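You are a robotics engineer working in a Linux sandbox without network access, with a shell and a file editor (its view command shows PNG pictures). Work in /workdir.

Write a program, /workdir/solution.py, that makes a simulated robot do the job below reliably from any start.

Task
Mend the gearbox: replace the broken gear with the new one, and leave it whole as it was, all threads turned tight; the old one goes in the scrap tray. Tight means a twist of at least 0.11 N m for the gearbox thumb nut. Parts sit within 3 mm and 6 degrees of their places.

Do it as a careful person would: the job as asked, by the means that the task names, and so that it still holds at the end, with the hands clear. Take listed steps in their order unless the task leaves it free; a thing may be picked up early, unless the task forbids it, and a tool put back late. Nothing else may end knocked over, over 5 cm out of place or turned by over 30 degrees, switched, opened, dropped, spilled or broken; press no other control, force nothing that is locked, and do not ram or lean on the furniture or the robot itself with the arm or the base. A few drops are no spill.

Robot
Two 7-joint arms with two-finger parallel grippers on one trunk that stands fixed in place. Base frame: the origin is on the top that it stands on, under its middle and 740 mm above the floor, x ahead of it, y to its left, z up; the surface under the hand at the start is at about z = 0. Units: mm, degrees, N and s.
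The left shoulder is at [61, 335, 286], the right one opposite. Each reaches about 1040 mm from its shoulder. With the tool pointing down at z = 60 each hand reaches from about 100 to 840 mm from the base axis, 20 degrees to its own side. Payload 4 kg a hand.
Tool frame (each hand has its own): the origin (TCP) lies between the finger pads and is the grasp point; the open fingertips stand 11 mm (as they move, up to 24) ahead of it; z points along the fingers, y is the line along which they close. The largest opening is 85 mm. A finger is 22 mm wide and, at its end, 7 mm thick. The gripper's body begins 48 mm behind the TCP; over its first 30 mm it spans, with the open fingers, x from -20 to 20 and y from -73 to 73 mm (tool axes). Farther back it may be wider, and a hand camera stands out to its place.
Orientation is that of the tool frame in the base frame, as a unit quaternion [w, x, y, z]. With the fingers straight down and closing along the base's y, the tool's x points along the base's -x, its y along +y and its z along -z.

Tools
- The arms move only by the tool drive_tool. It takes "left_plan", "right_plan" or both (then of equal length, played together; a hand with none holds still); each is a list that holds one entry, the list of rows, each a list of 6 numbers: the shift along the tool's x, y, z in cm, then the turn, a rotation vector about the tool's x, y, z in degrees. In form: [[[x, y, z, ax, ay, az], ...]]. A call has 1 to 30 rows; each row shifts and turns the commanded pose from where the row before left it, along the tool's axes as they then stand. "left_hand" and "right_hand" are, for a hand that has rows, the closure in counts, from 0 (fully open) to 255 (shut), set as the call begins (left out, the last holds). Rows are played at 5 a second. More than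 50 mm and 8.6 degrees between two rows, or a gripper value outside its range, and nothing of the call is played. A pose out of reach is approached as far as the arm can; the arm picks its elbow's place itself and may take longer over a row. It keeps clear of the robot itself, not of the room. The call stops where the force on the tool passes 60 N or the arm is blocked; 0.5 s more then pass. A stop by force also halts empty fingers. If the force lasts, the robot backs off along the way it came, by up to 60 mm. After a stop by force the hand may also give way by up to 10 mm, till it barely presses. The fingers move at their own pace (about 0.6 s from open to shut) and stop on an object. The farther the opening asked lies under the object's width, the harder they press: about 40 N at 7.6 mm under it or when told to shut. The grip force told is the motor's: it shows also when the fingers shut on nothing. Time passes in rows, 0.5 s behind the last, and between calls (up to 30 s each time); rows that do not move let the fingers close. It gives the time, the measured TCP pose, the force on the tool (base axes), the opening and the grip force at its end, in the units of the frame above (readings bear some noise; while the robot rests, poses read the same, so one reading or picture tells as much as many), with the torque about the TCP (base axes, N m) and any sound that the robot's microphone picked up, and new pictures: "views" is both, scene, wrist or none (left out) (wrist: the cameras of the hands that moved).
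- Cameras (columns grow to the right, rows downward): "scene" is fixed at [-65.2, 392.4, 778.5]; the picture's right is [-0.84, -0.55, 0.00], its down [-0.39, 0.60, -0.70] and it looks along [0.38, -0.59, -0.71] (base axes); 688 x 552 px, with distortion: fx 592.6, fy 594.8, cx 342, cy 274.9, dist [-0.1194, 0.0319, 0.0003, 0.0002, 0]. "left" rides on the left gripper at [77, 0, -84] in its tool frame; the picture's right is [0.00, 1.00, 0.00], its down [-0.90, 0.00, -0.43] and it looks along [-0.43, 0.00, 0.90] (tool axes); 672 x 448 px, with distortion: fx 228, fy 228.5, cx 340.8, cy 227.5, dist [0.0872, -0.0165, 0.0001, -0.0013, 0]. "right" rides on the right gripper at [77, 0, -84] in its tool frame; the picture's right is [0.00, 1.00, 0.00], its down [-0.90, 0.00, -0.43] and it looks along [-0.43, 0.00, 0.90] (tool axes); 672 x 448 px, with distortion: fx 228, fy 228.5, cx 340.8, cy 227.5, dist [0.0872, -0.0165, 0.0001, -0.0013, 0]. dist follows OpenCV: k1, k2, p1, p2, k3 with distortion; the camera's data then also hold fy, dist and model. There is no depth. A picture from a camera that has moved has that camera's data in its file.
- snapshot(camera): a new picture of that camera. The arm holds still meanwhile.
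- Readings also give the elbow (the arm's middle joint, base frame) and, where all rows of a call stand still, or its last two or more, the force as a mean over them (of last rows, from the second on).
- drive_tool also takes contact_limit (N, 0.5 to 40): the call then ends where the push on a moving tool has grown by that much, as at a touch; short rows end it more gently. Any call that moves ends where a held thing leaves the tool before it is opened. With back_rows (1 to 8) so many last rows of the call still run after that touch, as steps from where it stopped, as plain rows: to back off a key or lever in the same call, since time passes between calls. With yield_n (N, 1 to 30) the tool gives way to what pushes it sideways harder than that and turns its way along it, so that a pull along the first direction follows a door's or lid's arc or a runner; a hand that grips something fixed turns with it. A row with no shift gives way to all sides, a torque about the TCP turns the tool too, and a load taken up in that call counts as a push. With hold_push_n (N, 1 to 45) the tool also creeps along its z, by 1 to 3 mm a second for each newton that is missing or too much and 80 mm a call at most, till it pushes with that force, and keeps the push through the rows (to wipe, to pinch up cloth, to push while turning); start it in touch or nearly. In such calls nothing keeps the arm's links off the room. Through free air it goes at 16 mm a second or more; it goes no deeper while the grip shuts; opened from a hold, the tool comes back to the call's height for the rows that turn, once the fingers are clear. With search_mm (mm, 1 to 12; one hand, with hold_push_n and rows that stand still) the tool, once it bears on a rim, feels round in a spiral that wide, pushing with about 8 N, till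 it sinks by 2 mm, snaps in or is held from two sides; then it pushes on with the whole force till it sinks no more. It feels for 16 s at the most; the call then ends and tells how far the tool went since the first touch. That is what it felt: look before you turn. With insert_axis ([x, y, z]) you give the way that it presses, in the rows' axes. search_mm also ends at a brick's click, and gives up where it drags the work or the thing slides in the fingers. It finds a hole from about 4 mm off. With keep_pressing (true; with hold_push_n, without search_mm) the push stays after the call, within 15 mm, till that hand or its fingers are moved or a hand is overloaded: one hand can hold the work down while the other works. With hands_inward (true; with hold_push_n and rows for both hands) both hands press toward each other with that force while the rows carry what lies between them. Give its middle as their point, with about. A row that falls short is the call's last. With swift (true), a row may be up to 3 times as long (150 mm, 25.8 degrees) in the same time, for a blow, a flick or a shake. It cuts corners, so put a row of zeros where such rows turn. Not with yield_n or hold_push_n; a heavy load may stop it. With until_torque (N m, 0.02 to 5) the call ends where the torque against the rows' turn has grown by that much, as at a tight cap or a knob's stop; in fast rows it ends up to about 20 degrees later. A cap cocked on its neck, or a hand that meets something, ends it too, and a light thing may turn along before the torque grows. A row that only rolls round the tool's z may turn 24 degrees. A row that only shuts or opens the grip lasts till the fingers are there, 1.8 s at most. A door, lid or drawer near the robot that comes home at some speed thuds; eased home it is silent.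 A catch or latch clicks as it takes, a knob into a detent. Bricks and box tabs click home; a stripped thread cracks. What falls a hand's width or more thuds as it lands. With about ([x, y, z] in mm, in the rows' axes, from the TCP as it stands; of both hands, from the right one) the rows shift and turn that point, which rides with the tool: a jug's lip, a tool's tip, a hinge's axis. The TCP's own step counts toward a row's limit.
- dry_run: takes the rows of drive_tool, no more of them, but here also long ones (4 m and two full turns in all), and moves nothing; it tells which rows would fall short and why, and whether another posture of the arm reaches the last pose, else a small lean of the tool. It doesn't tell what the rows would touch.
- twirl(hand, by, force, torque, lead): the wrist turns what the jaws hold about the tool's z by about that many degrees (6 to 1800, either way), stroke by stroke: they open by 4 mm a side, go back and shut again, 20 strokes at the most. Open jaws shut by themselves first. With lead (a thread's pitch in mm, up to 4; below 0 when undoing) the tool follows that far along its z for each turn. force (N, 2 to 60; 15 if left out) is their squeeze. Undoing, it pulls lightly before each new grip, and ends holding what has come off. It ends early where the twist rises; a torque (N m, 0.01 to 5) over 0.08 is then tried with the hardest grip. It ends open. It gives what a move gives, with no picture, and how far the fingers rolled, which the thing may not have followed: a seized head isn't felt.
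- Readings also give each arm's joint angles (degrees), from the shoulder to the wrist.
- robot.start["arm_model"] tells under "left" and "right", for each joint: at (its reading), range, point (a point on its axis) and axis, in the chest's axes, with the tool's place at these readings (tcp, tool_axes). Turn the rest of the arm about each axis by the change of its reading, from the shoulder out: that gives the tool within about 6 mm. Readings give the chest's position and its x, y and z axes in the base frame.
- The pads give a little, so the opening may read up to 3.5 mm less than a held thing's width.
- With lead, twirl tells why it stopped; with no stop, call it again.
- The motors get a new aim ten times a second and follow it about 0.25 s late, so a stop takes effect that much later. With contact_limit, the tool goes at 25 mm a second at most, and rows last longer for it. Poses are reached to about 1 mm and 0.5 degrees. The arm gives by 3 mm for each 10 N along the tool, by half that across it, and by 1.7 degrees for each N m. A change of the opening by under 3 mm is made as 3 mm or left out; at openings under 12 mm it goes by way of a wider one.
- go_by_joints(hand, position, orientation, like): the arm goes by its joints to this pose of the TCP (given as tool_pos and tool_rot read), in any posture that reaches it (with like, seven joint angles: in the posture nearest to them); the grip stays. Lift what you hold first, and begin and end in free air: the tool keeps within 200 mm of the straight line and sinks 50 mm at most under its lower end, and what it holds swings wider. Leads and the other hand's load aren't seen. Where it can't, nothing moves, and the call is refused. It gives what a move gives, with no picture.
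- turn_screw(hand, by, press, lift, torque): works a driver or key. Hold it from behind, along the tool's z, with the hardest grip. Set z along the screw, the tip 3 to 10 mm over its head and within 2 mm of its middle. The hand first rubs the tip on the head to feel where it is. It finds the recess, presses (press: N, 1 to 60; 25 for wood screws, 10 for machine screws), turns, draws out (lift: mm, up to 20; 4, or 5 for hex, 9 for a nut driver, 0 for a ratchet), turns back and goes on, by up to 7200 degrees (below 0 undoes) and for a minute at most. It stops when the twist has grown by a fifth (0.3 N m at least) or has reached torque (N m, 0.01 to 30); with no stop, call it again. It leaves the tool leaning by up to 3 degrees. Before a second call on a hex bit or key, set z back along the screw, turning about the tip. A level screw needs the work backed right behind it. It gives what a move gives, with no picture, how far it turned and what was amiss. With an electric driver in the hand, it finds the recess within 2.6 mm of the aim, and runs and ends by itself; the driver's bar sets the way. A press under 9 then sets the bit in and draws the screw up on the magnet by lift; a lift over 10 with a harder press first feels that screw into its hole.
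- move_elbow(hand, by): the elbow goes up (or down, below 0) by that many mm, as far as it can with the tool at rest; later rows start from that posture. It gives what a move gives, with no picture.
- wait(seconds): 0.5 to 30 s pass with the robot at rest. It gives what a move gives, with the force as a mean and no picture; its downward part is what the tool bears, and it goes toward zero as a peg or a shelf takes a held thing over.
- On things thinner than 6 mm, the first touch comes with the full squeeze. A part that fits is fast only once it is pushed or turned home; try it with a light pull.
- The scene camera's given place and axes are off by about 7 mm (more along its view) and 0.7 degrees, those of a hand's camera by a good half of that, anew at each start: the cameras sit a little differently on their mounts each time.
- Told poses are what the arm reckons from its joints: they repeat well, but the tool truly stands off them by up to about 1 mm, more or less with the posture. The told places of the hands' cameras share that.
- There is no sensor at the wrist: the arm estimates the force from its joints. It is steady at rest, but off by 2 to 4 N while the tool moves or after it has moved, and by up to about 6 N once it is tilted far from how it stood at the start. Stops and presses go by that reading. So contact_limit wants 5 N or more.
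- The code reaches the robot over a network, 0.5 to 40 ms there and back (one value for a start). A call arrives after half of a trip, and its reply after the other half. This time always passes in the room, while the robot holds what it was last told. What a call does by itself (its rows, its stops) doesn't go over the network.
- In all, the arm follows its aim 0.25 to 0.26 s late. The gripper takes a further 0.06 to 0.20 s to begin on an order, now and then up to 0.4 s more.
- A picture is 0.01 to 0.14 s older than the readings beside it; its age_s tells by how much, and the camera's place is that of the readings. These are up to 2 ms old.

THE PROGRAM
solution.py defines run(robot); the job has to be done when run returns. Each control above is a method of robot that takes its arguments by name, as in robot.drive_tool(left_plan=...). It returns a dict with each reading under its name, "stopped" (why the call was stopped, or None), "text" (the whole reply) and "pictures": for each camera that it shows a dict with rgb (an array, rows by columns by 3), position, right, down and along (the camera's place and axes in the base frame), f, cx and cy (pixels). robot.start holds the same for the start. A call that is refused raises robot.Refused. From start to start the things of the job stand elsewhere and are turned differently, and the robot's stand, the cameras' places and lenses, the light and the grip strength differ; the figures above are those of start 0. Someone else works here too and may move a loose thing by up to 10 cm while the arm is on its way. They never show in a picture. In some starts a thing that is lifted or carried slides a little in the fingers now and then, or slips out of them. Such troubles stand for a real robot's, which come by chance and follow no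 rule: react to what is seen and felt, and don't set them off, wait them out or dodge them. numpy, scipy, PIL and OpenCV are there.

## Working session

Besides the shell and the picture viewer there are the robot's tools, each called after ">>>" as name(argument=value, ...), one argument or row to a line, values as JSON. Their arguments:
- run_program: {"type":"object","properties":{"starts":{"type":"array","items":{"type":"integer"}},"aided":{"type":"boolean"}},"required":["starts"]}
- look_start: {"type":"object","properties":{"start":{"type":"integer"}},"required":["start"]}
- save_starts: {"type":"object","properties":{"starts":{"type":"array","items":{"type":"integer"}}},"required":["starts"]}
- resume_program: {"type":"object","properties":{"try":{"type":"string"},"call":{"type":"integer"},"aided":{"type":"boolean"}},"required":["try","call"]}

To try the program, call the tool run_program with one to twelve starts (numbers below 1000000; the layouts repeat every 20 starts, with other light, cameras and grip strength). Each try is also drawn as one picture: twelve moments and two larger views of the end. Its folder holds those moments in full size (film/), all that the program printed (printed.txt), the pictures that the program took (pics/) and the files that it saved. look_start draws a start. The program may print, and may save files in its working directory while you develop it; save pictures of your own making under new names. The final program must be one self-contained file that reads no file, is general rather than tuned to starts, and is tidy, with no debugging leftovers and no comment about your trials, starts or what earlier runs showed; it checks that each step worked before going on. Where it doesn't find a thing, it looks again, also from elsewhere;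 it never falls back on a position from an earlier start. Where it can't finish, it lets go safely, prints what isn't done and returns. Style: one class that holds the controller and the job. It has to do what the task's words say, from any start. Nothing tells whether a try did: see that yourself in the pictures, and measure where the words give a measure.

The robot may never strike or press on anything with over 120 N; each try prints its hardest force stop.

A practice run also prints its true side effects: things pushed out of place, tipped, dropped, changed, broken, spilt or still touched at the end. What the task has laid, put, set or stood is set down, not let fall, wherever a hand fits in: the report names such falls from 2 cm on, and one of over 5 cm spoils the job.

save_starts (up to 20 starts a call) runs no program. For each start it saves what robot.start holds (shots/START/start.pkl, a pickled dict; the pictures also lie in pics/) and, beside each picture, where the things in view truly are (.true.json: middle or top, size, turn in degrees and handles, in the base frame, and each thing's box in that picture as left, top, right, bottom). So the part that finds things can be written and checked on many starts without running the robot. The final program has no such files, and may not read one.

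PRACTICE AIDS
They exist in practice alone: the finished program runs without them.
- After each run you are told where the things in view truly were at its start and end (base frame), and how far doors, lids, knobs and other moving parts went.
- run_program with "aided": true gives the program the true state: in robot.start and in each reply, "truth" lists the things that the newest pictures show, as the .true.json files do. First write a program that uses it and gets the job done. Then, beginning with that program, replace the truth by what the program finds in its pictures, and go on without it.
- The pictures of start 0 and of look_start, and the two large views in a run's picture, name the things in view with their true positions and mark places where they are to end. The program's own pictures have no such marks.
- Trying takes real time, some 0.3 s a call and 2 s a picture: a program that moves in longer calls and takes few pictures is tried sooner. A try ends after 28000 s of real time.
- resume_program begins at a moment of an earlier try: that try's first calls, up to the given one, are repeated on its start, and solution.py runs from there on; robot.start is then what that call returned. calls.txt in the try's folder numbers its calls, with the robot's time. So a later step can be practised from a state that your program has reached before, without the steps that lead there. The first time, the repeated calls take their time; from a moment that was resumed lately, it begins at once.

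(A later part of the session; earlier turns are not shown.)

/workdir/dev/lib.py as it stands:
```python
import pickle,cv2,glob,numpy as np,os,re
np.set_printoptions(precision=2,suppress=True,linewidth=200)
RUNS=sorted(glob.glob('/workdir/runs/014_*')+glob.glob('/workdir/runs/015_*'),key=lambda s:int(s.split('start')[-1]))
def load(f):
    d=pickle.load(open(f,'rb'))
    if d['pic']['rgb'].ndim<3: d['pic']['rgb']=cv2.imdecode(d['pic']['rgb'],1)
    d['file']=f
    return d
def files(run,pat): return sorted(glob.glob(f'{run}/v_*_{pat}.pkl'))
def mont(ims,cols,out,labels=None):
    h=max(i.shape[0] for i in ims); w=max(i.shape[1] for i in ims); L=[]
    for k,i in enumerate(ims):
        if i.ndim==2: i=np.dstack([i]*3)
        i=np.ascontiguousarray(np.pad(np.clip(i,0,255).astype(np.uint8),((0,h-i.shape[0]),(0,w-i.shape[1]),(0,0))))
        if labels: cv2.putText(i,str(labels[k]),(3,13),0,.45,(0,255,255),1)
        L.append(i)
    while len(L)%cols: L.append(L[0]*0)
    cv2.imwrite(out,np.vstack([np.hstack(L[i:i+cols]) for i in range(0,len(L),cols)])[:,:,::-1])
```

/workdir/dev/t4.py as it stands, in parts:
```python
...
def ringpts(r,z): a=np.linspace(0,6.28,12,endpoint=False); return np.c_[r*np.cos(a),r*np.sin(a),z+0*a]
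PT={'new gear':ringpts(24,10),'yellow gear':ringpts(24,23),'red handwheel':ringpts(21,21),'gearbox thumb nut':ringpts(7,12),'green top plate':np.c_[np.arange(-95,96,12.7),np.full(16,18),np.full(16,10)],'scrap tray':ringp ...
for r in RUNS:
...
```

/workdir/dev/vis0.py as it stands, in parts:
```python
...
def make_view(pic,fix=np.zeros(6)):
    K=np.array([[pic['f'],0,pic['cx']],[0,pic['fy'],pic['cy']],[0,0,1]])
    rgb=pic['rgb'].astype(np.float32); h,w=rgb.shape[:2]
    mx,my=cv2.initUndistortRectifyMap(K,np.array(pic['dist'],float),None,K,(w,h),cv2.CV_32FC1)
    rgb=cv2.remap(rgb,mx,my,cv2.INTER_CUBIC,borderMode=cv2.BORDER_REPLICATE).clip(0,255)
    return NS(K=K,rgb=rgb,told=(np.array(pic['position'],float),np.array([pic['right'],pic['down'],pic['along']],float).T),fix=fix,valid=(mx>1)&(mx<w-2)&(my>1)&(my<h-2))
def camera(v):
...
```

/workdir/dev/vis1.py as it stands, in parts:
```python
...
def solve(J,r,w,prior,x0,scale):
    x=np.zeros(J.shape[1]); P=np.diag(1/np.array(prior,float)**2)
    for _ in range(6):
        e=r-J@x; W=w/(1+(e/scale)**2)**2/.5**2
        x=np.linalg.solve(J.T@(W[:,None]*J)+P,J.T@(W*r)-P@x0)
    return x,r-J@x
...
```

View /workdir/dev/a.png

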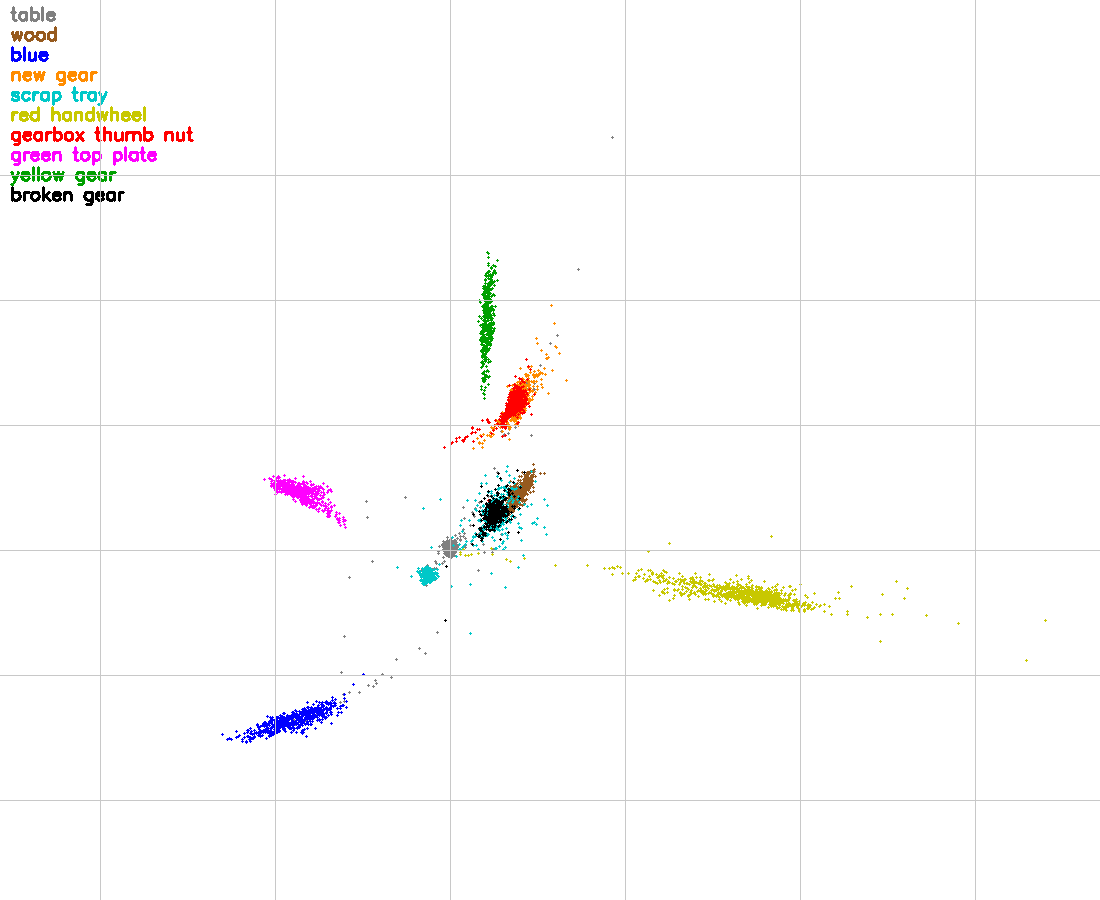

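```bash
cd /workdir/dev; cat > part_vision.py <<'EOF'
"""Mend the gearbox: strip it, scrap the broken gear, fit the new one and build it up again.

Everything is found with the hand cameras, by fitting the edges of simple part models to the
pictures. A pose is a pair (position, rotation matrix); a part's origin is its middle.
Units: mm, degrees, N and N m.
"""
from types import SimpleNamespace

import cv2
import numpy as np
from scipy import ndimage
from scipy.spatial.transform import Rotation

UP = np.array([0.0, 0.0, 1.0])
LEVEL = np.eye(3)
STILL = [0.0] * 6
HOLE_PITCH = 12.7
CELL = 2.5
TABLE = np.stack(np.meshgrid(np.arange(0, 620, CELL), np.arange(-480, 480, CELL), [0.0],
                             indexing="ij"), -1)[:, :, 0]

# A colour is a stretch of (log red/green, log green/blue), relative to the table, with a tolerance.
BEIGE = ((0.0, -0.01), (0.01, 0.03), 0.045)
GREY = ((-0.06, -0.10), (-0.08, -0.14), 0.05)
GREEN = ((-0.30, 0.12), (-0.55, 0.28), 0.14)
RED = ((0.45, -0.08), (1.2, -0.26), 0.2)
BRASS = ((0.14, 0.48), (0.32, 0.9), 0.085)
YELLOW = ((0.10, 0.68), (0.12, 1.3), 0.06)
BROWN = ((0.11, 0.10), (0.15, 0.18), 0.06)


# ---------------------------------------------------------------- geometry

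def unit(v):
    return v / np.maximum(np.linalg.norm(v, axis=-1, keepdims=True), 1e-9)


def turn(vector):
    return Rotation.from_rotvec(vector, degrees=True).as_matrix()


def turn_of(rot):
    return Rotation.from_matrix(rot).as_rotvec(degrees=True)


def heading(v):
    return np.degrees(np.arctan2(v[1], v[0]))


def tilt_of(rot):
    return np.degrees(np.arccos(np.clip(rot[2, 2], -1, 1)))


def apart(a, b):
    """Distance seen from above."""
    return np.linalg.norm((np.asarray(a)[..., :2] - np.asarray(b)[..., :2]), axis=-1)


def square(reach, step, axes=LEVEL[:2]):
    """Shifts on a square grid that is spanned by two axes."""
    n = int(np.ceil(reach / step))
    return np.mgrid[-n:n + 1, -n:n + 1].reshape(2, -1).T * step @ axes


# ---------------------------------------------------------------- part models

def circle(radius, z, x=0.0, y=0.0):
    """Edge points, each with a short tangent."""
    a = np.linspace(0, 2 * np.pi, max(8, int(2.5 * radius)), endpoint=False)
    c, s, span = np.cos(a), np.sin(a), min(1.1, radius / 5)
    return np.c_[x + radius * c, y + radius * s, z + 0 * a, -s * span, c * span, 0 * a]


def line(a, b, gap=3.0):
    n = max(1, int(np.linalg.norm(b - a) / gap))
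    return np.c_[a + (np.arange(n)[:, None] + 0.5) / n * (b - a), np.tile(unit(b - a), (n, 1))]


def outline(radius, z, stretch):
    if not stretch:
        return circle(radius, z)
    signs = np.array([[1, 1, 1], [-1, 1, 1], [-1, -1, 1], [1, -1, 1]])
    corners = signs * [radius + stretch, radius, z]
    return np.vstack([line(corners[i - 1], corners[i]) for i in range(4)])


def radial(part, points):
    """Distance from a part's axis; its contours are circles, or rectangles for a long part."""
    x, y = points[..., 0], points[..., 1]
    return np.maximum(abs(x) - part.stretch, abs(y)) if part.stretch else np.hypot(x, y)


def inside(part, points, skin=0.3):
    r, z = radial(part, points), points[..., 2]
    return np.any([(r > inner + skin if inner else True) & (r < outer - skin) & (z > low + skin)
                   & (z < high - skin) for inner, outer, low, high in part.rings], axis=0)


def model(colour, rings, holes=(), stretch=0.0, **handling):
    """A part as a stack of rings (inner radius, outer radius, from, to) with holes (radius, z, x, y)."""
    rings = np.array(rings, float)
    half = rings[:, 3].max() / 2
    rings[:, 2:] -= half
    edges = [outline(r, z, stretch) for ring in rings for r in ring[:2] if r for z in ring[2:]]
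    edges += [circle(r, z - half, *at) for r, z, *at in holes]
    part = SimpleNamespace(colour=colour, rings=rings, stretch=stretch, half=half,
                           radius=rings[:, 1].max(), edges=np.vstack(edges), **handling)
    box = [part.radius + stretch, part.radius, half]
    cloud = np.random.default_rng(0).uniform(-1, 1, (2000, 3)) * box
    part.body = cloud[inside(part, cloud, 1.0)][:50]
    return part


def gear(colour, rings, width, along):
    return model(colour, rings, [(2.3, 0), (2.3, 36)], width=width, opening=34, hold=33,
                 seat=(along, 0, 40))


def thumb_nut(along):
    return model(BRASS, [(0, 6.5, 0, 3), (0, 11.3, 3, 12)], [(2.2, 0), (2.2, 12)], width=22.3,
                 opening=40, hold=20, seat=(along, 0, 66))


# width: between the pads; opening: to come down around it; hold: TCP above the part's middle;
# seat: place of its middle in the gearbox, whose x axis points to the handwheel's end.
STEP_GEAR = [(0, 7, 0, 4), (0, 29.5, 4, 10), (0, 9.8, 10, 26), (0, 7, 26, 36)]
PLATE_HOLES = [(5.2 if (i, j) == (3, 0) else 1.8, 10, i * HOLE_PITCH, j * HOLE_PITCH)
               for i in range(-8, 9) for j in (-1, 0, 1)]
PARTS = {
    "handwheel": model(RED, [(0, 8.7, 0, 10), (19.5, 23.6, 10, 21), (0, 20.5, 13, 17.5)],
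                       width=47.9, opening=64, hold=19.5, seat=(3 * HOLE_PITCH, 0, 73.5)),
    "near nut": thumb_nut(7 * HOLE_PITCH),
    "far nut": thumb_nut(-7 * HOLE_PITCH),
    "top plate": model(GREEN, [(0, 22, 0, 10)], PLATE_HOLES, stretch=86, width=44, opening=60,
                       hold=19, seat=(0, 0, 55)),
    "yellow gear": gear(YELLOW, [(0, 6.7, 0, 17), (0, 29.5, 17, 23), (0, 8, 23, 36)], 15.8,
                        -3 * HOLE_PITCH),
    "broken gear": gear(BROWN, STEP_GEAR, 14, 0),
    "new gear": gear(BRASS, STEP_GEAR, 14, 0),
    "scrap tray": model(GREY, [(0, 50, 0, 4), (45, 50, 0, 24)], stretch=5),
}


def resting(part, rot):
    """Height of a part's middle above what it lies on."""
    return -(part.edges[:, :3] @ rot[2]).min()


def visible_edges(part, pose, eye):
    """Points and tangents (base frame) of the edges that a part shows to an eye."""
    place, rot = pose
    eye = (eye - place) @ rot
    edges = [part.edges]
    if not part.stretch:
        side = unit(np.cross(UP, eye))
        edges += [line(side * r + UP * low, side * r + UP * high)
                  for _, outer, low, high in part.rings for r in (outer, -outer)]
    edges = np.vstack(edges)
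    points = edges[:, None, :3]
    rays = points + unit(eye - points) * np.geomspace(0.8, 60, 22)[:, None]
    edges = edges[~inside(part, rays).any(1)]
    return edges[:, :3] @ rot.T + place, edges[:, 3:] @ rot.T


# ---------------------------------------------------------------- pictures

def make_view(picture, tool, opening, error):
    """An undistorted picture with its edge maps. error is the camera's mounting error
    (shift and turn in its own axes), shared by all views of that camera."""
    lens = np.array([[picture["f"], 0, picture["cx"]],
                     [0, picture.get("fy", picture["f"]), picture["cy"]], [0, 0, 1]])
    rows, columns = picture["rgb"].shape[:2]
    u, v = cv2.initUndistortRectifyMap(lens, np.array(picture.get("dist", [0.0] * 5), float), None,
                                       lens, (columns, rows), cv2.CV_32FC1)
    rgb = cv2.remap(picture["rgb"], u, v, cv2.INTER_CUBIC, borderMode=cv2.BORDER_REPLICATE)
    rgb = cv2.GaussianBlur(rgb.astype(np.float32), (0, 0), 0.7)
    view = SimpleNamespace(
        lens=lens, error=error, place=np.array(picture["position"], float),
        axes=np.array([picture["right"], picture["down"], picture["along"]], float).T,
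        clear=((u > 2) & (u < columns - 3) & (v > 2) & (v < rows - 3)).astype(np.float32))
    for corners in hand_blocks(opening):
        hull = cv2.convexHull(project(view, corners @ tool[1].T + tool[0]).astype(np.int32))
        cv2.fillConvexPoly(view.clear, hull, 0)
    log = np.log(rgb + 12)
    view.tone = 2 * log - log.mean(2, keepdims=True)
    view.chroma = -np.diff(np.log(rgb + 4), axis=2)
    du, dv = (cv2.Sobel(view.tone, -1, *order, scale=1 / 8) for order in ((1, 0), (0, 1)))
    uu, vv, uv = (cv2.GaussianBlur(m.sum(2), (0, 0), 0.5) for m in (du * du, dv * dv, du * dv))
    view.busy = cv2.GaussianBlur(uu + vv, (0, 0), 2.5)
    scale = 1.3 / (uu + vv + view.busy / 2 + 0.04 ** 2)
    view.edges = cv2.GaussianBlur(np.dstack([(vv - uu) * scale, -2 * uv * scale]), (0, 0), 0.8)
    return view


def fingertip(opening):
    """How far the fingertips stand ahead of the TCP."""
    return 24.3 - 13.3 * (max(opening - 10, 0) / 75) ** 2.7


def hand_blocks(opening):
    """Corners (tool frame) of convex blocks that together hide what the gripper hides."""
    def slab(x, y, z):
        return [(i, j, z) for i in (-x, x) for j in y]

    inner, tip = opening / 2, fingertip(opening)
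    blocks = [slab(25, (-45, 45), -42) + slab(35, (-45, 45), -75)]
    for side in (-1, 1):
        pad = side * np.array([inner - 0.5, inner + 8])
        knuckle = side * np.array([inner - 0.5, inner + 21])
        blocks.append(slab(12, pad, tip + 1) + slab(14, knuckle, tip - 35))
        blocks.append(slab(18, knuckle, tip - 28) + slab(21, side * np.array([8, 78]), -62))
    return [np.array(block) for block in blocks]


def camera(view):
    return view.place + view.axes @ view.error[:3], view.axes @ turn(view.error[3:])


def project(view, points):
    eye, axes = camera(view)
    q = (points - eye) @ (axes @ view.lens.T)
    return np.where(q[..., 2:] > 1, q[..., :2] / np.maximum(q[..., 2:], 1), -9.0)


def sample(image, pixels):
    flat = pixels.reshape(-1, 2).astype(np.float32)
    padded = np.pad(flat, ((0, -len(flat) % 512 or 512), (0, 0))).reshape(-1, 512, 2)
    values = cv2.remap(image, padded, None, cv2.INTER_LINEAR).reshape(-1, *image.shape[2:])
    return values[:len(flat)].reshape(*pixels.shape[:-1], *image.shape[2:])


def likeness(chroma, colour):
    a, b = np.array(colour[0]), np.array(colour[1])
    t = np.clip((chroma - a) @ (b - a) / ((b - a) @ (b - a)), 0, 1)
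    miss = np.linalg.norm(chroma - a - t[..., None] * (b - a), axis=-1)
    return (1 / (1 + (miss / colour[2]) ** 4)).astype(np.float32)


def tinted(view, colour):
    """How much each pixel of a view looks like a colour."""
    if colour not in view.tints:
        view.tints[colour] = likeness(view.chroma, colour)
    return view.tints[colour]


def scores(views, part, pose, shifts):
    """How well edges and colour bear out a part at a pose, for each of some shifts of it."""
    total, weight = 0.0, 0.0
    body = part.body @ pose[1].T + pose[0]
    for view in views:
        points, tangents = visible_edges(part, pose, camera(view)[0])
        t = unit(project(view, points + tangents) - project(view, points))
        direction = np.c_[t[:, 0] ** 2 - t[:, 1] ** 2, 2 * t[:, 0] * t[:, 1]]
        pixels = project(view, points + shifts[:, None])
        clear = sample(view.clear, pixels)
        edge = ((sample(view.edges, pixels) * direction).sum(2) * clear).mean(1)
        pixels = project(view, body + shifts[:, None])
        open_to = sample(view.clear, pixels)
        colour = (sample(tinted(view, part.colour), pixels) * open_to).sum(1) / (open_to.sum(1) + 1)
        total = total + edge * np.minimum(1, 0.25 + 1.25 * colour)
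        weight = weight + clear.mean(1)
    return total / np.maximum(weight, 0.6)


def slide(views, part, pose, reach, axes=LEVEL[:2]):
    """The best-scoring shift of a pose within a square: (score, pose)."""
    step = 1.5 * min(np.linalg.norm(v.place - pose[0]) / v.lens[0, 0] for v in views)
    shifts = square(reach, max(step, reach / 12), axes)
    found = scores(views, part, pose, shifts)
    return found.max(), (pose[0] + shifts[found.argmax()], pose[1])


def edge_offsets(view, part, pose, reach):
    """For each model edge point: the point, how its pixel moves across the edge per mm,
    how many pixels off the nearest picture edge lies, and a weight."""
    eye, axes = camera(view)
    points, tangents = visible_edges(part, pose, eye)
    pixels = project(view, points)
    t = project(view, points + tangents) - pixels
    normal = unit(t)[:, ::-1] * [1, -1]
    steps = np.arange(-reach - 1, reach + 1.1, 0.5)
    across = pixels[:, None] + steps[:, None] * normal[:, None]
    profile = sum(sample(view.tone, across + k * t[:, None]) for k in (-1, 0, 1)) / 3
    slope = np.linalg.norm(profile[:, 2:] - profile[:, :-2], axis=2)
    a, b, c, steps = slope[:, :-2], slope[:, 1:-1], slope[:, 2:], steps[2:-2]
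    merit = ((b >= a) & (b > c)) * np.sqrt(b) * np.exp(-(steps / reach) ** 2)
    peak = np.arange(len(points)), merit.argmax(1)
    a, b, c = a[peak], b[peak], c[peak]
    found = (merit[peak] > 0) & (sample(view.clear, pixels) > 0.99)
    offset = steps[peak[1]] + 0.25 * (a - c) / np.minimum(a - 2 * b + c, -1e-6)
    q = (points - eye) @ axes
    m = normal * np.diag(view.lens)[:2] / q[:, 2:]
    gain = np.c_[m, -(m * q[:, :2]).sum(1) / q[:, 2]] @ axes.T
    return points, gain, offset * found, found * b * b / (b * b + 0.12 ** 2)


def fit(views, part, pose, freedom, frame=LEVEL, mount=None):
    """Refine a pose on the picture edges: (score, pose). freedom says how far it may be off in
    shift and turn along the axes of frame. With mount, the camera's mounting error is fitted too."""
    place, rot = pose
    spread = np.r_[freedom, mount or []]
    moved = np.r_[np.zeros(6), views[0].error if mount else []]
    for reach in (3.5, 3, 2.5, 2, 1.5, 1.5):
        table = []
        for view in views:
            points, gain, offset, weight = edge_offsets(view, part, (place, rot), reach)
            columns = [gain @ frame, np.radians(np.cross(points - place, gain)) @ frame]
            if mount:
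                eye, axes = camera(view)
                columns += [-gain @ axes, -np.radians(np.cross(points - eye, gain)) @ axes]
            table.append(np.column_stack([*columns, offset, weight]))
        table = np.vstack(table)
        gain, offset, weight = table[:, :-2], table[:, -2], table[:, -1]
        step = np.zeros(len(spread))
        for _ in range(5):
            trust = weight / (1 + ((offset - gain @ step) / (0.6 * reach)) ** 2) ** 2
            step = np.linalg.solve(gain.T * trust @ gain + np.diag(spread ** -2.0),
                                   gain.T * trust @ offset - moved / spread ** 2)
        moved = moved + step
        place, rot = place + frame @ step[:3], turn(frame @ step[3:6]) @ rot
        if mount:
            views[0].error[:] = moved[6:]
    return scores(views, part, (place, rot), np.zeros((1, 3)))[0], (place, rot)


def colour_spots(views, part, floor, allowed):
    """Poses on the table grid where a patch of the part's size and colour lies, best first."""
    points = TABLE + UP * (floor + part.half)[..., None]
    seen = sum(sample(v.clear, project(v, points)) for v in views)
    tint = sum(sample(tinted(v, part.colour) * v.clear, project(v, points)) for v in views)
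    tint = (tint + 1e-4) / (seen + 1e-3)
    n = int((1.5 * part.radius + part.stretch + 10) / CELL)
    patch = np.dstack([*np.mgrid[-n:n + 1, -n:n + 1] * CELL, np.zeros((2 * n + 1,) * 2)])
    yaws = np.arange(0, 180, 4) if part.stretch else [0]
    response = []
    for yaw in yaws:
        r = radial(part, patch @ turn(UP * yaw))
        core, ring = r < part.radius, (r > part.radius + 4) & (r < part.radius + 12)
        response.append(cv2.filter2D(tint, -1, core / core.sum() - 0.6 * ring / ring.sum()))
    best = np.max(response, 0) * allowed
    peaks = np.argwhere((best == ndimage.maximum_filter(best, 11)) & (best > 0.15))
    peaks = sorted(map(tuple, peaks), key=lambda cell: -best[cell])
    return [(points[cell], turn(UP * yaws[np.argmax([r[cell] for r in response])])) for cell in peaks]
EOF
cat > tv.py <<'EOF'
from lib import *
import importlib,sys
import part_vision as S
from part_vision import *
cal=pickle.load(open('cal.pkl','rb'))
NAME={'wheel':'handwheel','nutA':'near nut','nutB':'far nut','plate':'top plate','yellow':'yellow gear','broken':'broken gear','new':'new gear'}
TN={'handwheel':'red handwheel','near nut':'gearbox thumb nut','far nut':'gearbox thumb nut','top plate':'green top plate','yellow gear':'yellow gear','broken gear':'broken gear','new gear':'new gear','scrap tray':'scrap tray'}
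_w={}
def base_run(f):
    r=os.path.dirname(f); return r if (r,'right') in cal else '/workdir/runs/015_start'+r.split('start')[-1]
def white(r,h):
    if (r,h) not in _w:
        d=[d for d in map(load,files(r,'survey_')) if d['hand']==h][0]; v=make_view(d['pic'],d['pose'],d['w'],cal[r,h][0])
        _w[r,h]=np.median(sample(v.chroma,project(v,TABLE[40:120,110:270])).reshape(-1,2),0)
    return _w[r,h]
def V(d,err=None):
    r=base_run(d['file']); v=make_view(d['pic'],d['pose'],d['w'],cal[r,d['hand']][0].copy() if err is None else err); v.chroma=v.chroma-white(r,d['hand']); v.tints={}; v.rgb=cv2.undistort(d['pic']['rgb'],v.lens,d['pic']['dist']); return v
def truth(d,name,near=None):
    c=[t for t in d['truth'] if t['name']==TN[name]]
    if not c: return None
    t=min(c,key=lambda t:apart(t['centre'],near)) if near is not None else c[0]
    return t
def draw(v,items,crop=None,scale=3,mask=True):
    im=cv2.resize((255*(v.rgb/255.)**.75).astype(np.uint8),None,fx=scale,fy=scale,interpolation=cv2.INTER_CUBIC)
    if mask: cv2.drawContours(im,cv2.findContours(cv2.resize((v.clear>.5).astype(np.uint8),None,fx=scale,fy=scale,interpolation=0),1,1)[0],-1,(255,0,255),1)
    for part,pose in items:
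        for u in project(v,visible_edges(part,pose,camera(v)[0])[0]): cv2.circle(im,tuple(np.round((u+.5)*scale-.5).astype(int)),1,(0,255,255),-1)
    if crop:
        c=(project(v,items[0][1][0])*scale).astype(int); im=np.pad(im,((crop,crop),(crop,crop),(0,0)))[max(0,c[1]):c[1]+2*crop,max(0,c[0]):c[0]+2*crop]
    return im
EOF
cat > t5.py <<'EOF'
from tv import *
r='/workdir/runs/015_start4'; ims=[]
for pat in['tray_','over_plate','hover_yellow','near_wheel']:
    d=load(files(r,pat)[-1]); v=V(d); it=[]
    for n in PARTS:
        t=truth(d,n)
        if t: it.append((PARTS[n],(np.array(t['centre'],float),turn(UP*(t['yaw']+180)))))
    ims.append(draw(v,it,scale=1))
mont(ims,2,'a.png')
EOF
python t5.py
```

```text
(no output)
```

View /workdir/dev/a.png

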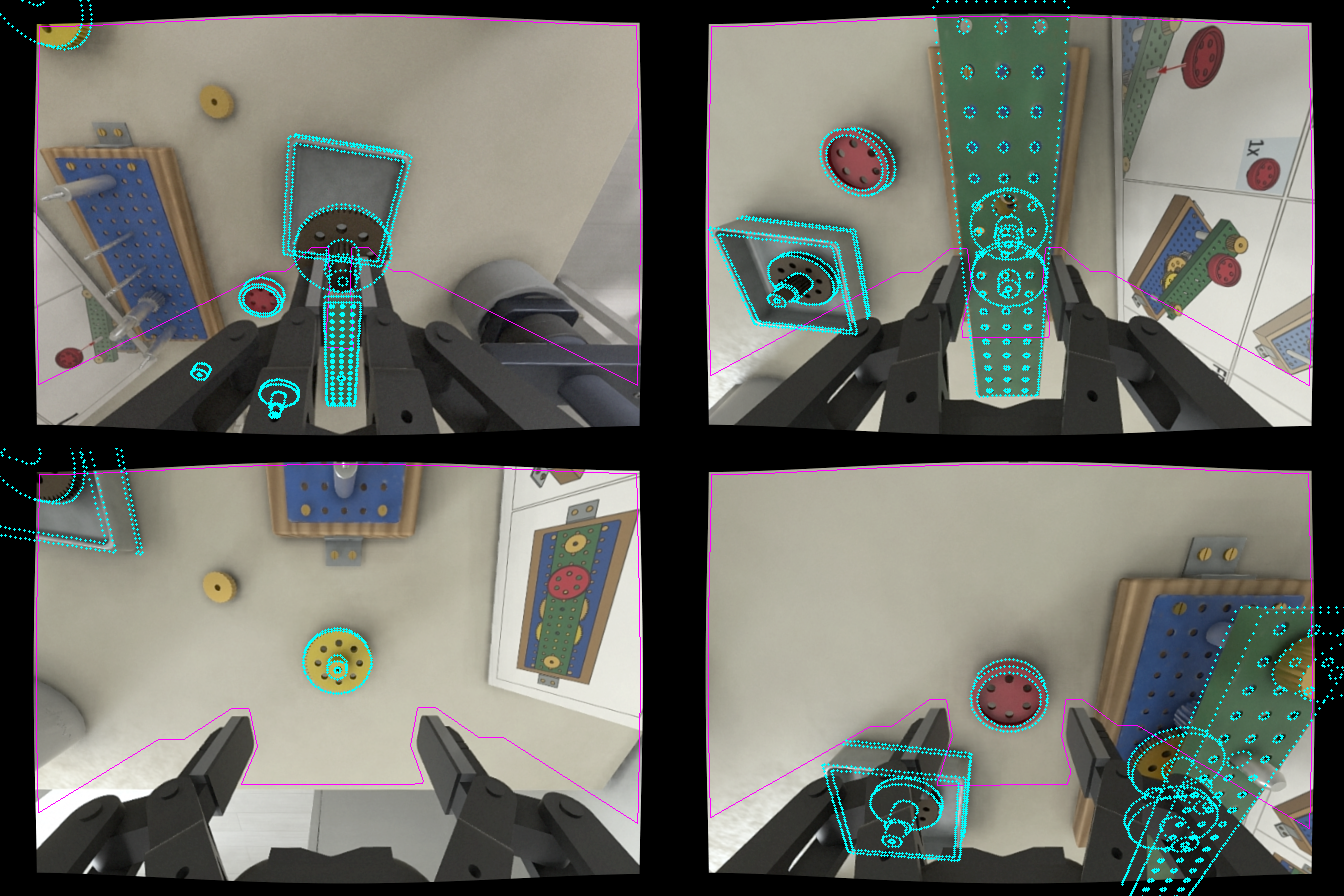

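```bash
cd /workdir/dev; python - <<'EOF'
s=open('part_vision.py').read()
s=s.replace("blocks = [slab(25, (-45, 45), -42) + slab(35, (-45, 45), -75)]","blocks = [slab(21, (-45, 45), -52) + slab(35, (-45, 45), -80)]")
s=s.replace("""        pad = side * np.array([inner - 0.5, inner + 8])
        knuckle = side * np.array([inner - 0.5, inner + 21])
        blocks.append(slab(12, pad, tip + 1) + slab(14, knuckle, tip - 35))
        blocks.append(slab(18, knuckle, tip - 28) + slab(21, side * np.array([8, 78]), -62))""","""        knuckle = side * np.array([inner, inner + 26])
        blocks.append(slab(11.5, side * np.array([inner, inner + 8]), tip + 0.5)
                      + slab(11.5, knuckle, tip - 35))
        blocks.append(slab(16, knuckle, tip - 36) + slab(19, side * np.array([12, 72]), -68))""")
open('part_vision.py','w').write(s)
s=open('t5.py').read()
s=s.replace("ims.append(draw(v,it,scale=1))","ims.append(draw(v,[],scale=1)[200:])")
open('t5.py','w').write(s)
EOF
python t5.py; cat > t6.py <<'EOF'
from tv import *
import time
PLATE=PARTS['top plate']
def seat(box,part): return box[0]+box[1]@part.seat,box[1]
def find_box(views):
    out=[]
    for place,rot in colour_spots(views,PLATE,np.full(TABLE.shape[:2],50.),True)[:6]:
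        for rot in(rot,rot@turn(UP*180)):
            box=(place*[1,1,0],rot); s=[]
            for n in('top plate','handwheel','near nut','far nut'):
                s.append(np.mean([slide([v],PARTS[n],seat(box,PARTS[n]),12)[0] for v in views]))
            out.append((np.mean(s),box,np.array(s)))
    return sorted(out,key=lambda o:-o[0])
new={}
for r in RUNS:
    t0=time.time()
    ds=[load(f) for f in files(r,'survey_')]; err={h:np.zeros(6) for h in('left','right')}; views=[V(d,err[d['hand']]) for d in ds]
    o=find_box(views); G=np.array(truth(ds[0],'top plate')['centre'])*[1,1,0]; box=o[0][1]
    print(r[-7:],(box[0]-G)[:2],'%.0f'%heading(box[1][:,0]),o[0][2],'next',np.array([x[0] for x in o[:4]]))
    for h in err:
        vs=[V(d,err[h]) for d in map(load,files(r,'cal_')) if d['hand']==h]
        # per-view plate fit, then the mount shift that reconciles them
        fits=[]
        for v in vs:
            p=seat(box,PLATE)
            c=max((slide([v],PLATE,(p[0]+UP*dz,turn(UP*a)@p[1]),14) for dz in(-8,-4,0,4,8) for a in(-2,0,2)),key=lambda x:x[0])
            fits.append(fit([v],PLATE,c[1],[5,5,5,.3,.3,3]))
        A=np.vstack([np.c_[LEVEL[:,:2],-v.axes] for v in vs]); b=np.concatenate([f[1][0]-UP*55 for f in fits])
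        x=np.linalg.lstsq(A,b,rcond=None)[0]; err[h][:3]=x[2:]
        s,p=fit(vs,PLATE,(np.r_[x[:2],55],fits[0][1][1]@turn(turn_of(fits[0][1][1])*0)),[9,9,.01,.01,.01,9],mount=[4,4,6,.5,.5,.5])
        print('    ',h[0],np.array([f[0] for f in fits]),'res %.1f'%abs(A@x-b).max(),'%.2f'%s,(p[0]-G)[:2],'%.2f'%heading(p[1][:,0]),err[h]-cal[r,h][0],'%.1fs'%(time.time()-t0))
EOF
python t6.py
```

```text
_start1 [-3. -5.] 92 [0.18 0.74 0.62 0.65] next [0.55 0.38 0.07 0.06]
     l [0.41 0.36 0.33 0.37] res 7.1 0.21 [ 0.36 -2.73] 89.40 [ 4.48  1.11  1.02 -0.22 -1.44 -0.3 ] 2.7s
     r [0.43 0.38 0.36 0.38] res 0.4 0.39 [-0.91 -1.27] 89.91 [-0.02  0.27 -0.12  0.05  0.01  0.05] 4.7s
_start1 [-3. -5.] 92 [0.18 0.75 0.61 0.65] next [0.55 0.38 0.07 0.07]
     l [0.41 0.36 0.33 0.37] res 7.3 0.21 [ 0.44 -2.72] 89.47 [ 4.06  1.71  1.12 -0.04 -1.3  -0.36] 2.7s
     r [0.42 0.38 0.35 0.38] res 0.5 0.38 [-0.61 -1.22] 90.24 [-0.12  0.21 -0.02  0.03  0.05  0.01] 4.7s
_start2 [-0.5 -2.5] 92 [0.17 0.7  0.66 0.58] next [0.53 0.37 0.06 0.06]
     l [0.39 0.38 0.34 0.37] res 1.0 0.37 [0.72 0.36] 90.28 [-0.71 -0.47 -0.2  -0.16  0.22 -0.06] 2.6s
     r [0.41 0.38 0.37 0.39] res 0.3 0.38 [ 0.5  -0.07] 89.99 [ 0.13 -0.72 -0.16 -0.22 -0.04 -0.02] 4.7s
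_start3 [-3.   2.5] 92 [0.18 0.72 0.64 0.67] next [0.55 0.39 0.08 0.07]
     l [0.41 0.4  0.34 0.38] res 0.3 0.38 [0.82 0.45] 90.13 [-1.06 -0.62 -0.14 -0.21  0.34  0.04] 2.7s
     r [0.4  0.36 0.36 0.38] res 3.6 0.23 [ 1.32 -4.46] 89.82 [-0.95  4.    1.93 -0.08  0.32 -0.02] 4.7s
_start4 [-0.5 -5. ] 92 [0.19 0.71 0.67 0.62] next [0.55 0.38 0.06 0.06]
     l [0.42 0.42 0.35 0.4 ] res 0.3 0.39 [0.21 0.94] 90.07 [-0.44 -0.39  0.04 -0.14  0.15 -0.01] 2.6s
     r [0.43 0.4  0.39 0.42] res 0.1 0.41 [0.53 0.58] 89.86 [ 0.5  -0.41  0.   -0.15 -0.16 -0.02] 4.8s
_start5 [ 2.  -2.5] 92 [0.19 0.71 0.66 0.63] next [0.55 0.39 0.06 0.06]
     l [0.41 0.39 0.34 0.35] res 3.7 0.23 [0.56 4.07] 89.99 [ 0.53  3.5   2.01 -0.16 -0.18  0.08] 2.9s
     r [0.41 0.37 0.37 0.39] res 3.6 0.24 [ 1.35 -4.58] 90.17 [-0.45  3.86  1.59 -0.12  0.15  0.  ] 5.0s
_start6 [-3.  -2.5] 92 [0.19 0.73 0.63 0.61] next [0.54 0.38 0.07 0.07]
     l [0.39 0.38 0.33 0.37] res 0.5 0.37 [ 0.89 -1.18] 89.98 [-0.29 -0.41  0.04 -0.15  0.1   0.  ] 2.7s
     r [0.4  0.38 0.36 0.39] res 0.4 0.38 [ 0.58 -1.47] 89.98 [-0.17  0.23  0.03  0.04  0.06 -0.02] 5.0s
_start7 [-0.5 -2.5] 92 [0.19 0.71 0.64 0.68] next [0.56 0.4  0.07 0.06]
     l [0.39 0.38 0.33 0.35] res 0.4 0.36 [-0.01 -1.49] 89.97 [-0.04 -0.61 -0.12 -0.2   0.01 -0.05] 3.1s
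     r [0.41 0.36 0.35 0.39] res 0.4 0.38 [ 0.39 -0.22] 89.72 [ 0.53 -0.41  0.01 -0.13 -0.19 -0.01] 5.5s
_start8 [-5.5 -2.5] 92 [0.19 0.73 0.66 0.58] next [0.54 0.38 0.07 0.06]
     l [0.43 0.39 0.34 0.38] res 0.3 0.38 [0.81 0.87] 90.09 [-0.37 -0.38 -0.07 -0.12  0.12 -0.02] 2.5s
     r [0.43 0.4  0.38 0.41] res 0.4 0.40 [ 0.93 -1.02] 89.67 [ 0.58 -0.67  0.04 -0.22 -0.19  0.03] 4.4s
_start9 [-5.5  2.5] 92 [0.18 0.71 0.67 0.66] next [0.55 0.4  0.06 0.06]
     l [0.43 0.39 0.35 0.38] res 0.5 0.38 [0.35 1.21] 90.10 [-1.09  0.    0.15  0.02  0.35 -0.  ] 2.6s
     r [0.4  0.36 0.36 0.4 ] res 0.5 0.38 [0.37 0.22] 89.98 [-0.25  0.31  0.04  0.04  0.07 -0.03] 4.7s
start11 [-0.5  0. ] 88 [0.22 0.72 0.64 0.68] next [0.57 0.41 0.07 0.07]
     l [0.41 0.38 0.33 0.37] res 7.3 0.21 [-0.69 -1.66] 88.98 [ 3.34 -0.23  1.2  -0.47 -1.07 -0.06] 2.7s
     r [0.42 0.37 0.35 0.41] res 0.5 0.37 [-0.5   0.73] 90.03 [-0.7   0.59  0.4   0.15  0.24 -0.06] 4.7s
start12 [-3.   2.5] 92 [0.21 0.72 0.62 0.64] next [0.55 0.39 0.07 0.07]
     l [0.38 0.36 0.32 0.35] res 7.4 0.23 [-0.2 -2.1] 89.69 [ 2.84 -0.76  0.43 -0.55 -0.95  0.09] 2.5s
     r [0.43 0.39 0.39 0.43] res 0.3 0.41 [-0.81 -0.74] 90.00 [-0.25 -0.03  0.02 -0.02  0.08  0.04] 4.4s
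start14 [-3.  -2.5] 92 [0.19 0.71 0.65 0.59] next [0.54 0.38 0.06 0.06]
     l [0.4  0.38 0.34 0.37] res 7.4 0.20 [-0.83 -1.94] 90.46 [-2.14  1.67  0.9  -0.02  0.74  0.01] 2.7s
     r [0.39 0.36 0.35 0.37] res 0.7 0.37 [-0.07 -0.22] 89.97 [-0.05  0.15 -0.07 -0.01  0.01 -0.  ] 4.8s
start15 [-3.  0.] 92 [0.2  0.71 0.66 0.58] next [0.54 0.37 0.06 0.05]
     l [0.41 0.39 0.34 0.38] res 7.1 0.22 [ 0.81 -2.65] 89.52 [ 4.83  0.75  0.97 -0.31 -1.58 -0.28] 2.9s
     r [0.42 0.38 0.37 0.42] res 0.4 0.40 [ 0.7  -1.09] 90.24 [-0.13  0.09  0.01 -0.02  0.04  0.01] 5.1s
start17 [-5.5 -2.5] 92 [0.2  0.72 0.67 0.67] next [0.57 0.41 0.07 0.07]
     l [0.42 0.39 0.34 0.38] res 0.4 0.38 [-0.59  0.6 ] 89.91 [-0.13 -0.22 -0.1  -0.08  0.05  0.  ] 2.8s
     r [0.42 0.37 0.36 0.39] res 0.5 0.39 [-0.6   0.08] 89.84 [ 0.19 -0.43 -0.02 -0.15 -0.06  0.05] 4.9s
```

View /workdir/dev/a.png

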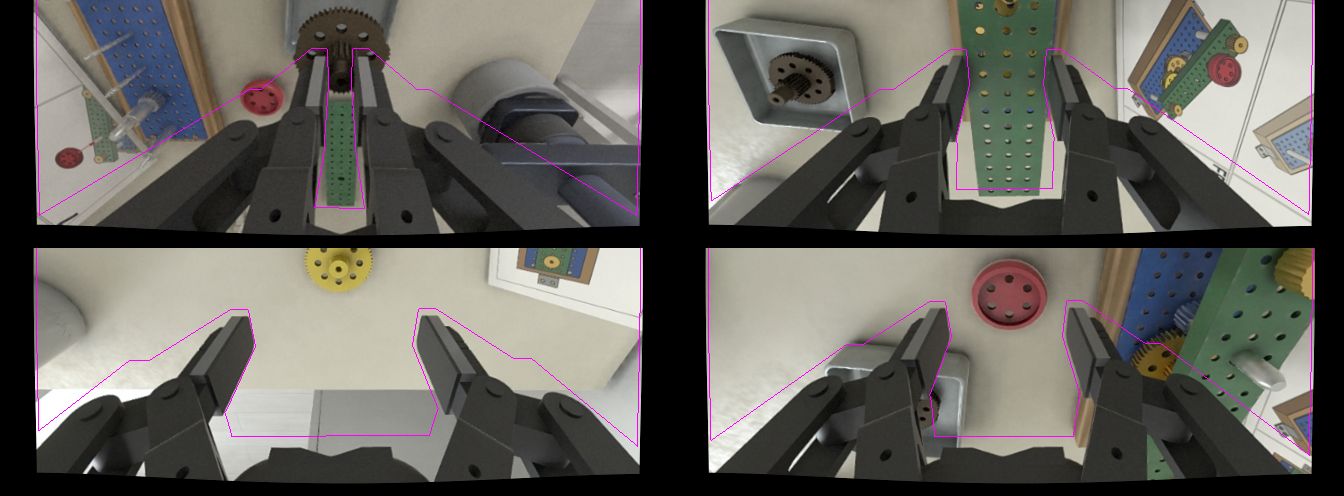

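```bash
cd /workdir/dev; cat > t6.py <<'EOF'
from tv import *
import time
PLATE=PARTS['top plate']; WHEEL=PARTS['handwheel']
def seat(box,part): return box[0]+box[1]@part.seat,box[1]
new={}
for r in RUNS:
    t0=time.time(); G=cal[r,'right'][1]; G=np.r_[np.round(G[:2]),0]; G=np.array(truth(load(files(r,'survey_')[0]),'top plate')['centre'])*[1,1,0]
    box=(G+[-4,4,0],turn(UP*92)); err={h:np.zeros(6) for h in('left','right')}
    for h in err:
        vs=[V(d,err[h]) for d in map(load,files(r,'cal_')) if d['hand']==h]
        p=seat(box,WHEEL); fits=[]
        for v in vs:
            c=max((slide([v],WHEEL,(p[0]+UP*dz,p[1]),16) for dz in(-10,-5,0,5,10)),key=lambda x:x[0])
            fits.append(fit([v],WHEEL,c[1],[5,5,5,.3,.3,.1]))
        A=np.vstack([np.c_[LEVEL[:,:2],-v.axes] for v in vs]); b=np.concatenate([f[1][0]-UP*WHEEL.seat[2] for f in fits])
        x=np.linalg.lstsq(A,b,rcond=None)[0]; err[h][:3]=x[2:]; e0=err[h].copy()
        c=max((slide(vs,PLATE,(np.r_[x[:2],55]-R[:,0]*38.1,R),3) for R in(turn(UP*a)@box[1] for a in range(-5,6))),key=lambda x:x[0])
        s,p=fit(vs,PLATE,c[1],[9,9,.01,.01,.01,9],mount=[4,4,6,.5,.5,.5])
        w=fit(vs,WHEEL,seat((p[0]*[1,1,0],p[1]),WHEEL),[5,5,5,.01,.01,.01]); n=[fit(vs,PARTS[k],seat((p[0]*[1,1,0],p[1]),PARTS[k]),[5,5,5,.01,.01,.01]) for k in('near nut','far nut')]
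        print(r[-7:],h[0],'%.2f'%min(f[0] for f in fits),'res %.1f'%abs(A@x-b).max(),'%.2f'%s,(p[0]-G)[:2],'%.2f'%heading(p[1][:,0]),(err[h]-e0)[:3],'wheel',((w[1][0]-p[0])@p[1]+UP*55).round(1),'nuts',[((k[1][0]-p[0])@p[1]+UP*55).round(1).tolist() for k in n])
        new[r,h]=err[h],p[0],heading(p[1][:,0])
pickle.dump(new,open('cal2.pkl','wb'))
EOF
python t6.py | awk 'NR%2==0 || NR<4'; sed -i "s/cal.pkl/cal2.pkl/" tv.py
cat > t7.py <<'EOF'
from tv import *
from collections import defaultdict
st=defaultdict(list); bad=[]
for r in RUNS:
    for f in sorted(glob.glob(r+'/v_*')):
        m=re.search(r'_(hover|near|around|parked)_(\w+)\.',f)
        if not m: continue
        d=load(f); n=NAME[m[2]]; part=PARTS[n]; t=truth(d,n,d['pose'][0])
        if not t or t['tilt']>1 or t['foot_top_z'][0]>4 or apart(t['centre'],d['pose'][0])>30: continue
        v=V(d); c=np.array([*t['centre'][:2],part.half+t['foot_top_z'][0]]); R=turn(UP*(t['yaw']+180))
        s,p=slide([v],part,(c+[3,-3,0],R),6); s,p=fit([v],part,p,[3,3,.2,.1,.1,3 if part.stretch else .01])
        G=cal[r,d['hand']][1]; e=(p[0]-c)[:2]
        st[m[1],m[2].rstrip('AB')].append([s,*((p[0]-c)@d['pose'][1])[:2]])
        if s<.35 or np.linalg.norm(e)>2.5: bad.append((f,s,e,draw(v,[(part,p)],100,2.5)))
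for k,L in sorted(st.items()):
    L=np.array(L); print(k,len(L),'score min %.2f med %.2f'%(L[:,0].min(),np.median(L[:,0])),'err mean',L[:,1:].mean(0),'sd',L[:,1:].std(0),'max',abs(L[:,1:]).max(0))
for b in bad: print(b[:3])
if bad: mont([b[3] for b in bad[:21]],7,'a.png',[b[0].split('start')[1] for b in bad])
EOF
python t7.py
```

```text
_start1 l 0.67 res 2.7 0.37 [ 0.35 -0.68] 89.87 [-0.42 -0.34  2.01] wheel [38.2 -0.3 73.6] nuts [[88.6, 0.2, 66.7], [-88.8, 0.1, 66.3]]
_start1 r 0.74 res 0.7 0.39 [-0.91 -1.22] 89.88 [ 0.03 -1.18  0.95] wheel [38.5 -0.2 73. ] nuts [[89.0, 0.0, 66.1], [-88.7, 0.1, 66.5]]
_start1 l 0.68 res 3.2 0.37 [ 0.49 -0.71] 89.76 [ 0.3  -0.21  2.22] wheel [37.9  0.6 74.1] nuts [[88.6, 0.1, 66.6], [-88.7, 0.1, 66.2]]
_start1 r 0.74 res 2.1 0.38 [-0.61 -1.16] 90.21 [-0.73 -1.01 -0.07] wheel [38.4 -0.1 73. ] nuts [[89.1, 0.0, 66.3], [-88.6, 0.1, 66.5]]
_start2 r 0.76 res 2.1 0.38 [ 0.5  -0.06] 90.01 [-0.89 -0.77 -0.17] wheel [38.3  0.  73.2] nuts [[89.1, -0.0, 66.2], [-89.0, 0.0, 65.9]]
_start3 r 0.75 res 1.9 0.37 [1.24 0.23] 89.69 [ 0.18 -0.39 -0.37] wheel [38.2 -0.  73.2] nuts [[88.9, 0.0, 66.5], [-88.7, 0.1, 66.5]]
_start4 r 0.77 res 1.5 0.41 [0.54 0.56] 89.91 [-0.16 -0.6   0.17] wheel [38.3  0.  73.2] nuts [[88.9, 0.1, 66.2], [-88.6, 0.1, 66.5]]
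_start5 r 0.78 res 2.2 0.39 [1.31 0.  ] 90.14 [-0.32  0.59 -0.32] wheel [38.2  0.  73.4] nuts [[89.0, -0.0, 66.3], [-88.8, 0.1, 66.5]]
_start6 r 0.77 res 2.1 0.38 [ 0.57 -1.38] 89.95 [ 0.19 -0.15 -0.86] wheel [38.4  0.1 73.3] nuts [[88.8, 0.0, 66.5], [-88.4, 0.1, 66.8]]
_start7 r 0.77 res 1.6 0.38 [ 0.4  -0.24] 89.81 [-1.53  0.34  0.22] wheel [38.2  0.2 73.1] nuts [[88.9, 0.1, 66.1], [-89.0, 0.0, 65.7]]
_start8 r 0.75 res 2.3 0.40 [ 0.94 -1.06] 89.75 [-0.33 -1.54  0.06] wheel [38.3  0.  73.4] nuts [[88.9, 0.0, 66.3], [-88.6, 0.1, 66.7]]
_start9 r 0.77 res 1.1 0.38 [0.36 0.35] 89.92 [ 0.33 -1.82 -0.33] wheel [38.3  0.1 73.1] nuts [[89.0, 0.0, 66.1], [-88.4, 0.2, 66.7]]
start11 r 0.77 res 1.8 0.37 [-0.5   0.74] 90.02 [-1.22 -1.04 -1.05] wheel [38.5  0.  72.3] nuts [[89.5, -0.3, 65.3], [-88.8, 0.0, 66.2]]
start12 r 0.76 res 1.5 0.41 [-0.81 -0.72] 89.96 [ 0.65 -0.68  0.01] wheel [38.4  0.1 73.2] nuts [[88.9, 0.0, 66.2], [-88.7, 0.1, 66.4]]
start14 r 0.76 res 2.0 0.37 [-0.06 -0.2 ] 89.95 [-0.09  1.32 -1.55] wheel [38.5  0.1 73.7] nuts [[89.0, 0.1, 66.5], [-88.2, 0.1, 66.9]]
start15 r 0.79 res 2.1 0.40 [ 0.71 -1.07] 90.22 [-0.1  -0.84 -1.15] wheel [38.3  0.1 73.3] nuts [[89.0, 0.0, 66.2], [-88.3, 0.1, 66.9]]
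start17 r 0.73 res 2.0 0.39 [-0.6   0.08] 89.83 [ 0.38 -1.6   0.11] wheel [38.4  0.  73.2] nuts [[88.9, 0.1, 66.5], [-88.5, 0.1, 66.5]]
('around', 'new') 14 score min 0.40 med 0.52 err mean [-0.24 -0.03] sd [0.7  0.71] max [1.65 1.43]
('around', 'nut') 28 score min 0.70 med 0.84 err mean [-0.18  0.18] sd [0.64 0.74] max [1.33 1.47]
('around', 'plate') 13 score min 0.71 med 0.75 err mean [0.04 0.45] sd [0.62 0.65] max [1.13 1.62]
('around', 'wheel') 13 score min 0.61 med 0.65 err mean [0.35 0.45] sd [0.97 0.98] max [2.77 2.58]
('around', 'yellow') 13 score min 0.32 med 0.48 err mean [0.13 0.29] sd [0.75 0.78] max [1.3  1.51]
('hover', 'new') 15 score min 0.55 med 0.62 err mean [-0.51 -0.1 ] sd [0.69 0.73] max [1.78 1.3 ]
('hover', 'nut') 29 score min 0.76 med 0.82 err mean [-0.08  0.22] sd [0.66 0.66] max [1.7  1.22]
('hover', 'plate') 13 score min 0.55 med 0.58 err mean [-0.2   0.43] sd [0.69 0.79] max [1.52 2.  ]
('hover', 'wheel') 13 score min 0.76 med 0.78 err mean [0.3  0.51] sd [0.68 0.88] max [1.38 1.86]
('hover', 'yellow') 13 score min 0.65 med 0.69 err mean [-0.33  0.33] sd [0.8  0.69] max [1.84 1.23]
('near', 'new') 14 score min 0.44 med 0.58 err mean [-0.16 -0.06] sd [0.59 0.65] max [1.41 1.18]
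('near', 'nut') 28 score min 0.73 med 0.83 err mean [-0.19  0.19] sd [0.69 0.69] max [1.48 1.47]
('near', 'plate') 13 score min 0.65 med 0.70 err mean [-0.14  0.4 ] sd [0.71 0.68] max [1.6  1.66]
('near', 'wheel') 13 score min 0.70 med 0.73 err mean [0.5  0.47] sd [1.09 0.86] max [3.03 2.28]
('near', 'yellow') 13 score min 0.48 med 0.55 err mean [-0.14  0.31] sd [0.62 0.63] max [1.43 1.22]
('parked', 'broken') 13 score min 0.47 med 0.55 err mean [0.1  0.03] sd [0.79 0.85] max [1.63 1.93]
('parked', 'nut') 27 score min 0.79 med 0.82 err mean [-0.19  0.14] sd [0.71 0.72] max [1.59 1.4 ]
('parked', 'plate') 13 score min 0.64 med 0.68 err mean [-0.11  0.49] sd [0.67 0.7 ] max [1.5  1.75]
('parked', 'wheel') 15 score min 0.73 med 0.74 err mean [0.45 0.42] sd [0.93 0.81] max [2.84 1.84]
('parked', 'yellow') 13 score min 0.57 med 0.61 err mean [-0.11  0.28] sd [0.62 0.65] max [1.38 1.18]
('/workdir/runs/015_start3/v_062_around_yellow.pkl', np.float64(0.3194950123899027), array([0.96, 0.43]))
('/workdir/runs/015_start3/v_099_around_wheel.pkl', np.float64(0.6477173104565903), array([ 2.58, -0.63]))
('/workdir/runs/015_start6/v_101_around_wheel.pkl', np.float64(0.6555576331559215), array([1.09, 2.78]))
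('/workdir/runs/015_start11/v_017_parked_wheel.pkl', np.float64(0.7261663430429386), array([-0.95,  2.84]))
('/workdir/runs/014_start17/v_062_around_yellow.pkl', np.float64(0.3458871276032161), array([-0.2 ,  0.67]))
('/workdir/runs/014_start17/v_100_near_wheel.pkl', np.float64(0.7138788221610365), array([-0.48,  3.03]))
```

```bash
cd /workdir/dev; python - <<'EOF'
from tv import *
ims=[]
for f in['015_start3/v_099_around_wheel','015_start6/v_101_around_wheel','015_start11/v_017_parked_wheel','014_start17/v_100_near_wheel']:
    d=load('/workdir/runs/'+f+'.pkl'); part=PARTS['handwheel']; t=truth(d,'handwheel'); v=V(d); c=np.array([*t['centre'][:2],10.5])
    s,p=slide([v],part,(c+[3,-3,0],LEVEL),6); print(p[0]-c,s); s,p=fit([v],part,p,[3,3,.2,.1,.1,.01]); print('  ',p[0]-c,s,cal[base_run(d['file']),'right'][1],t['centre'],d['pose'][0])
    ims+=[draw(v,[(part,p)],200,4)]
mont(ims,4,'a.png')
EOF
```

```text
[ 2.14 -1.28  0.  ] 0.657031777101144
   [ 2.58 -0.62 -0.08] 0.6502181418715981 [289.24   0.23  55.  ] [288.0, 204.0, 11.0] [286.6 204.6  29.7]
[1.28 3.01 0.  ] 0.6451542933738685
   [ 1.15  2.81 -0.05] 0.6505860684012331 [388.57  -1.38  55.  ] [387.0, 204.0, 11.0] [386.5 204.2  30.1]
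[-1.32  2.4   0.  ] 0.7193326106759724
   [-0.83  2.82 -0.06] 0.7266299349096061 [287.5    0.74  55.  ] [289.0, 204.0, 11.0] [287.5 203.6  69.4]
[-0.1  3.2  0. ] 0.7065310341302826
   [-0.52  3.04 -0.02] 0.7142834880701403 [287.4    0.08  55.  ] [164.0, 217.0, 11.0] [163.5 217.6  61.1]
```

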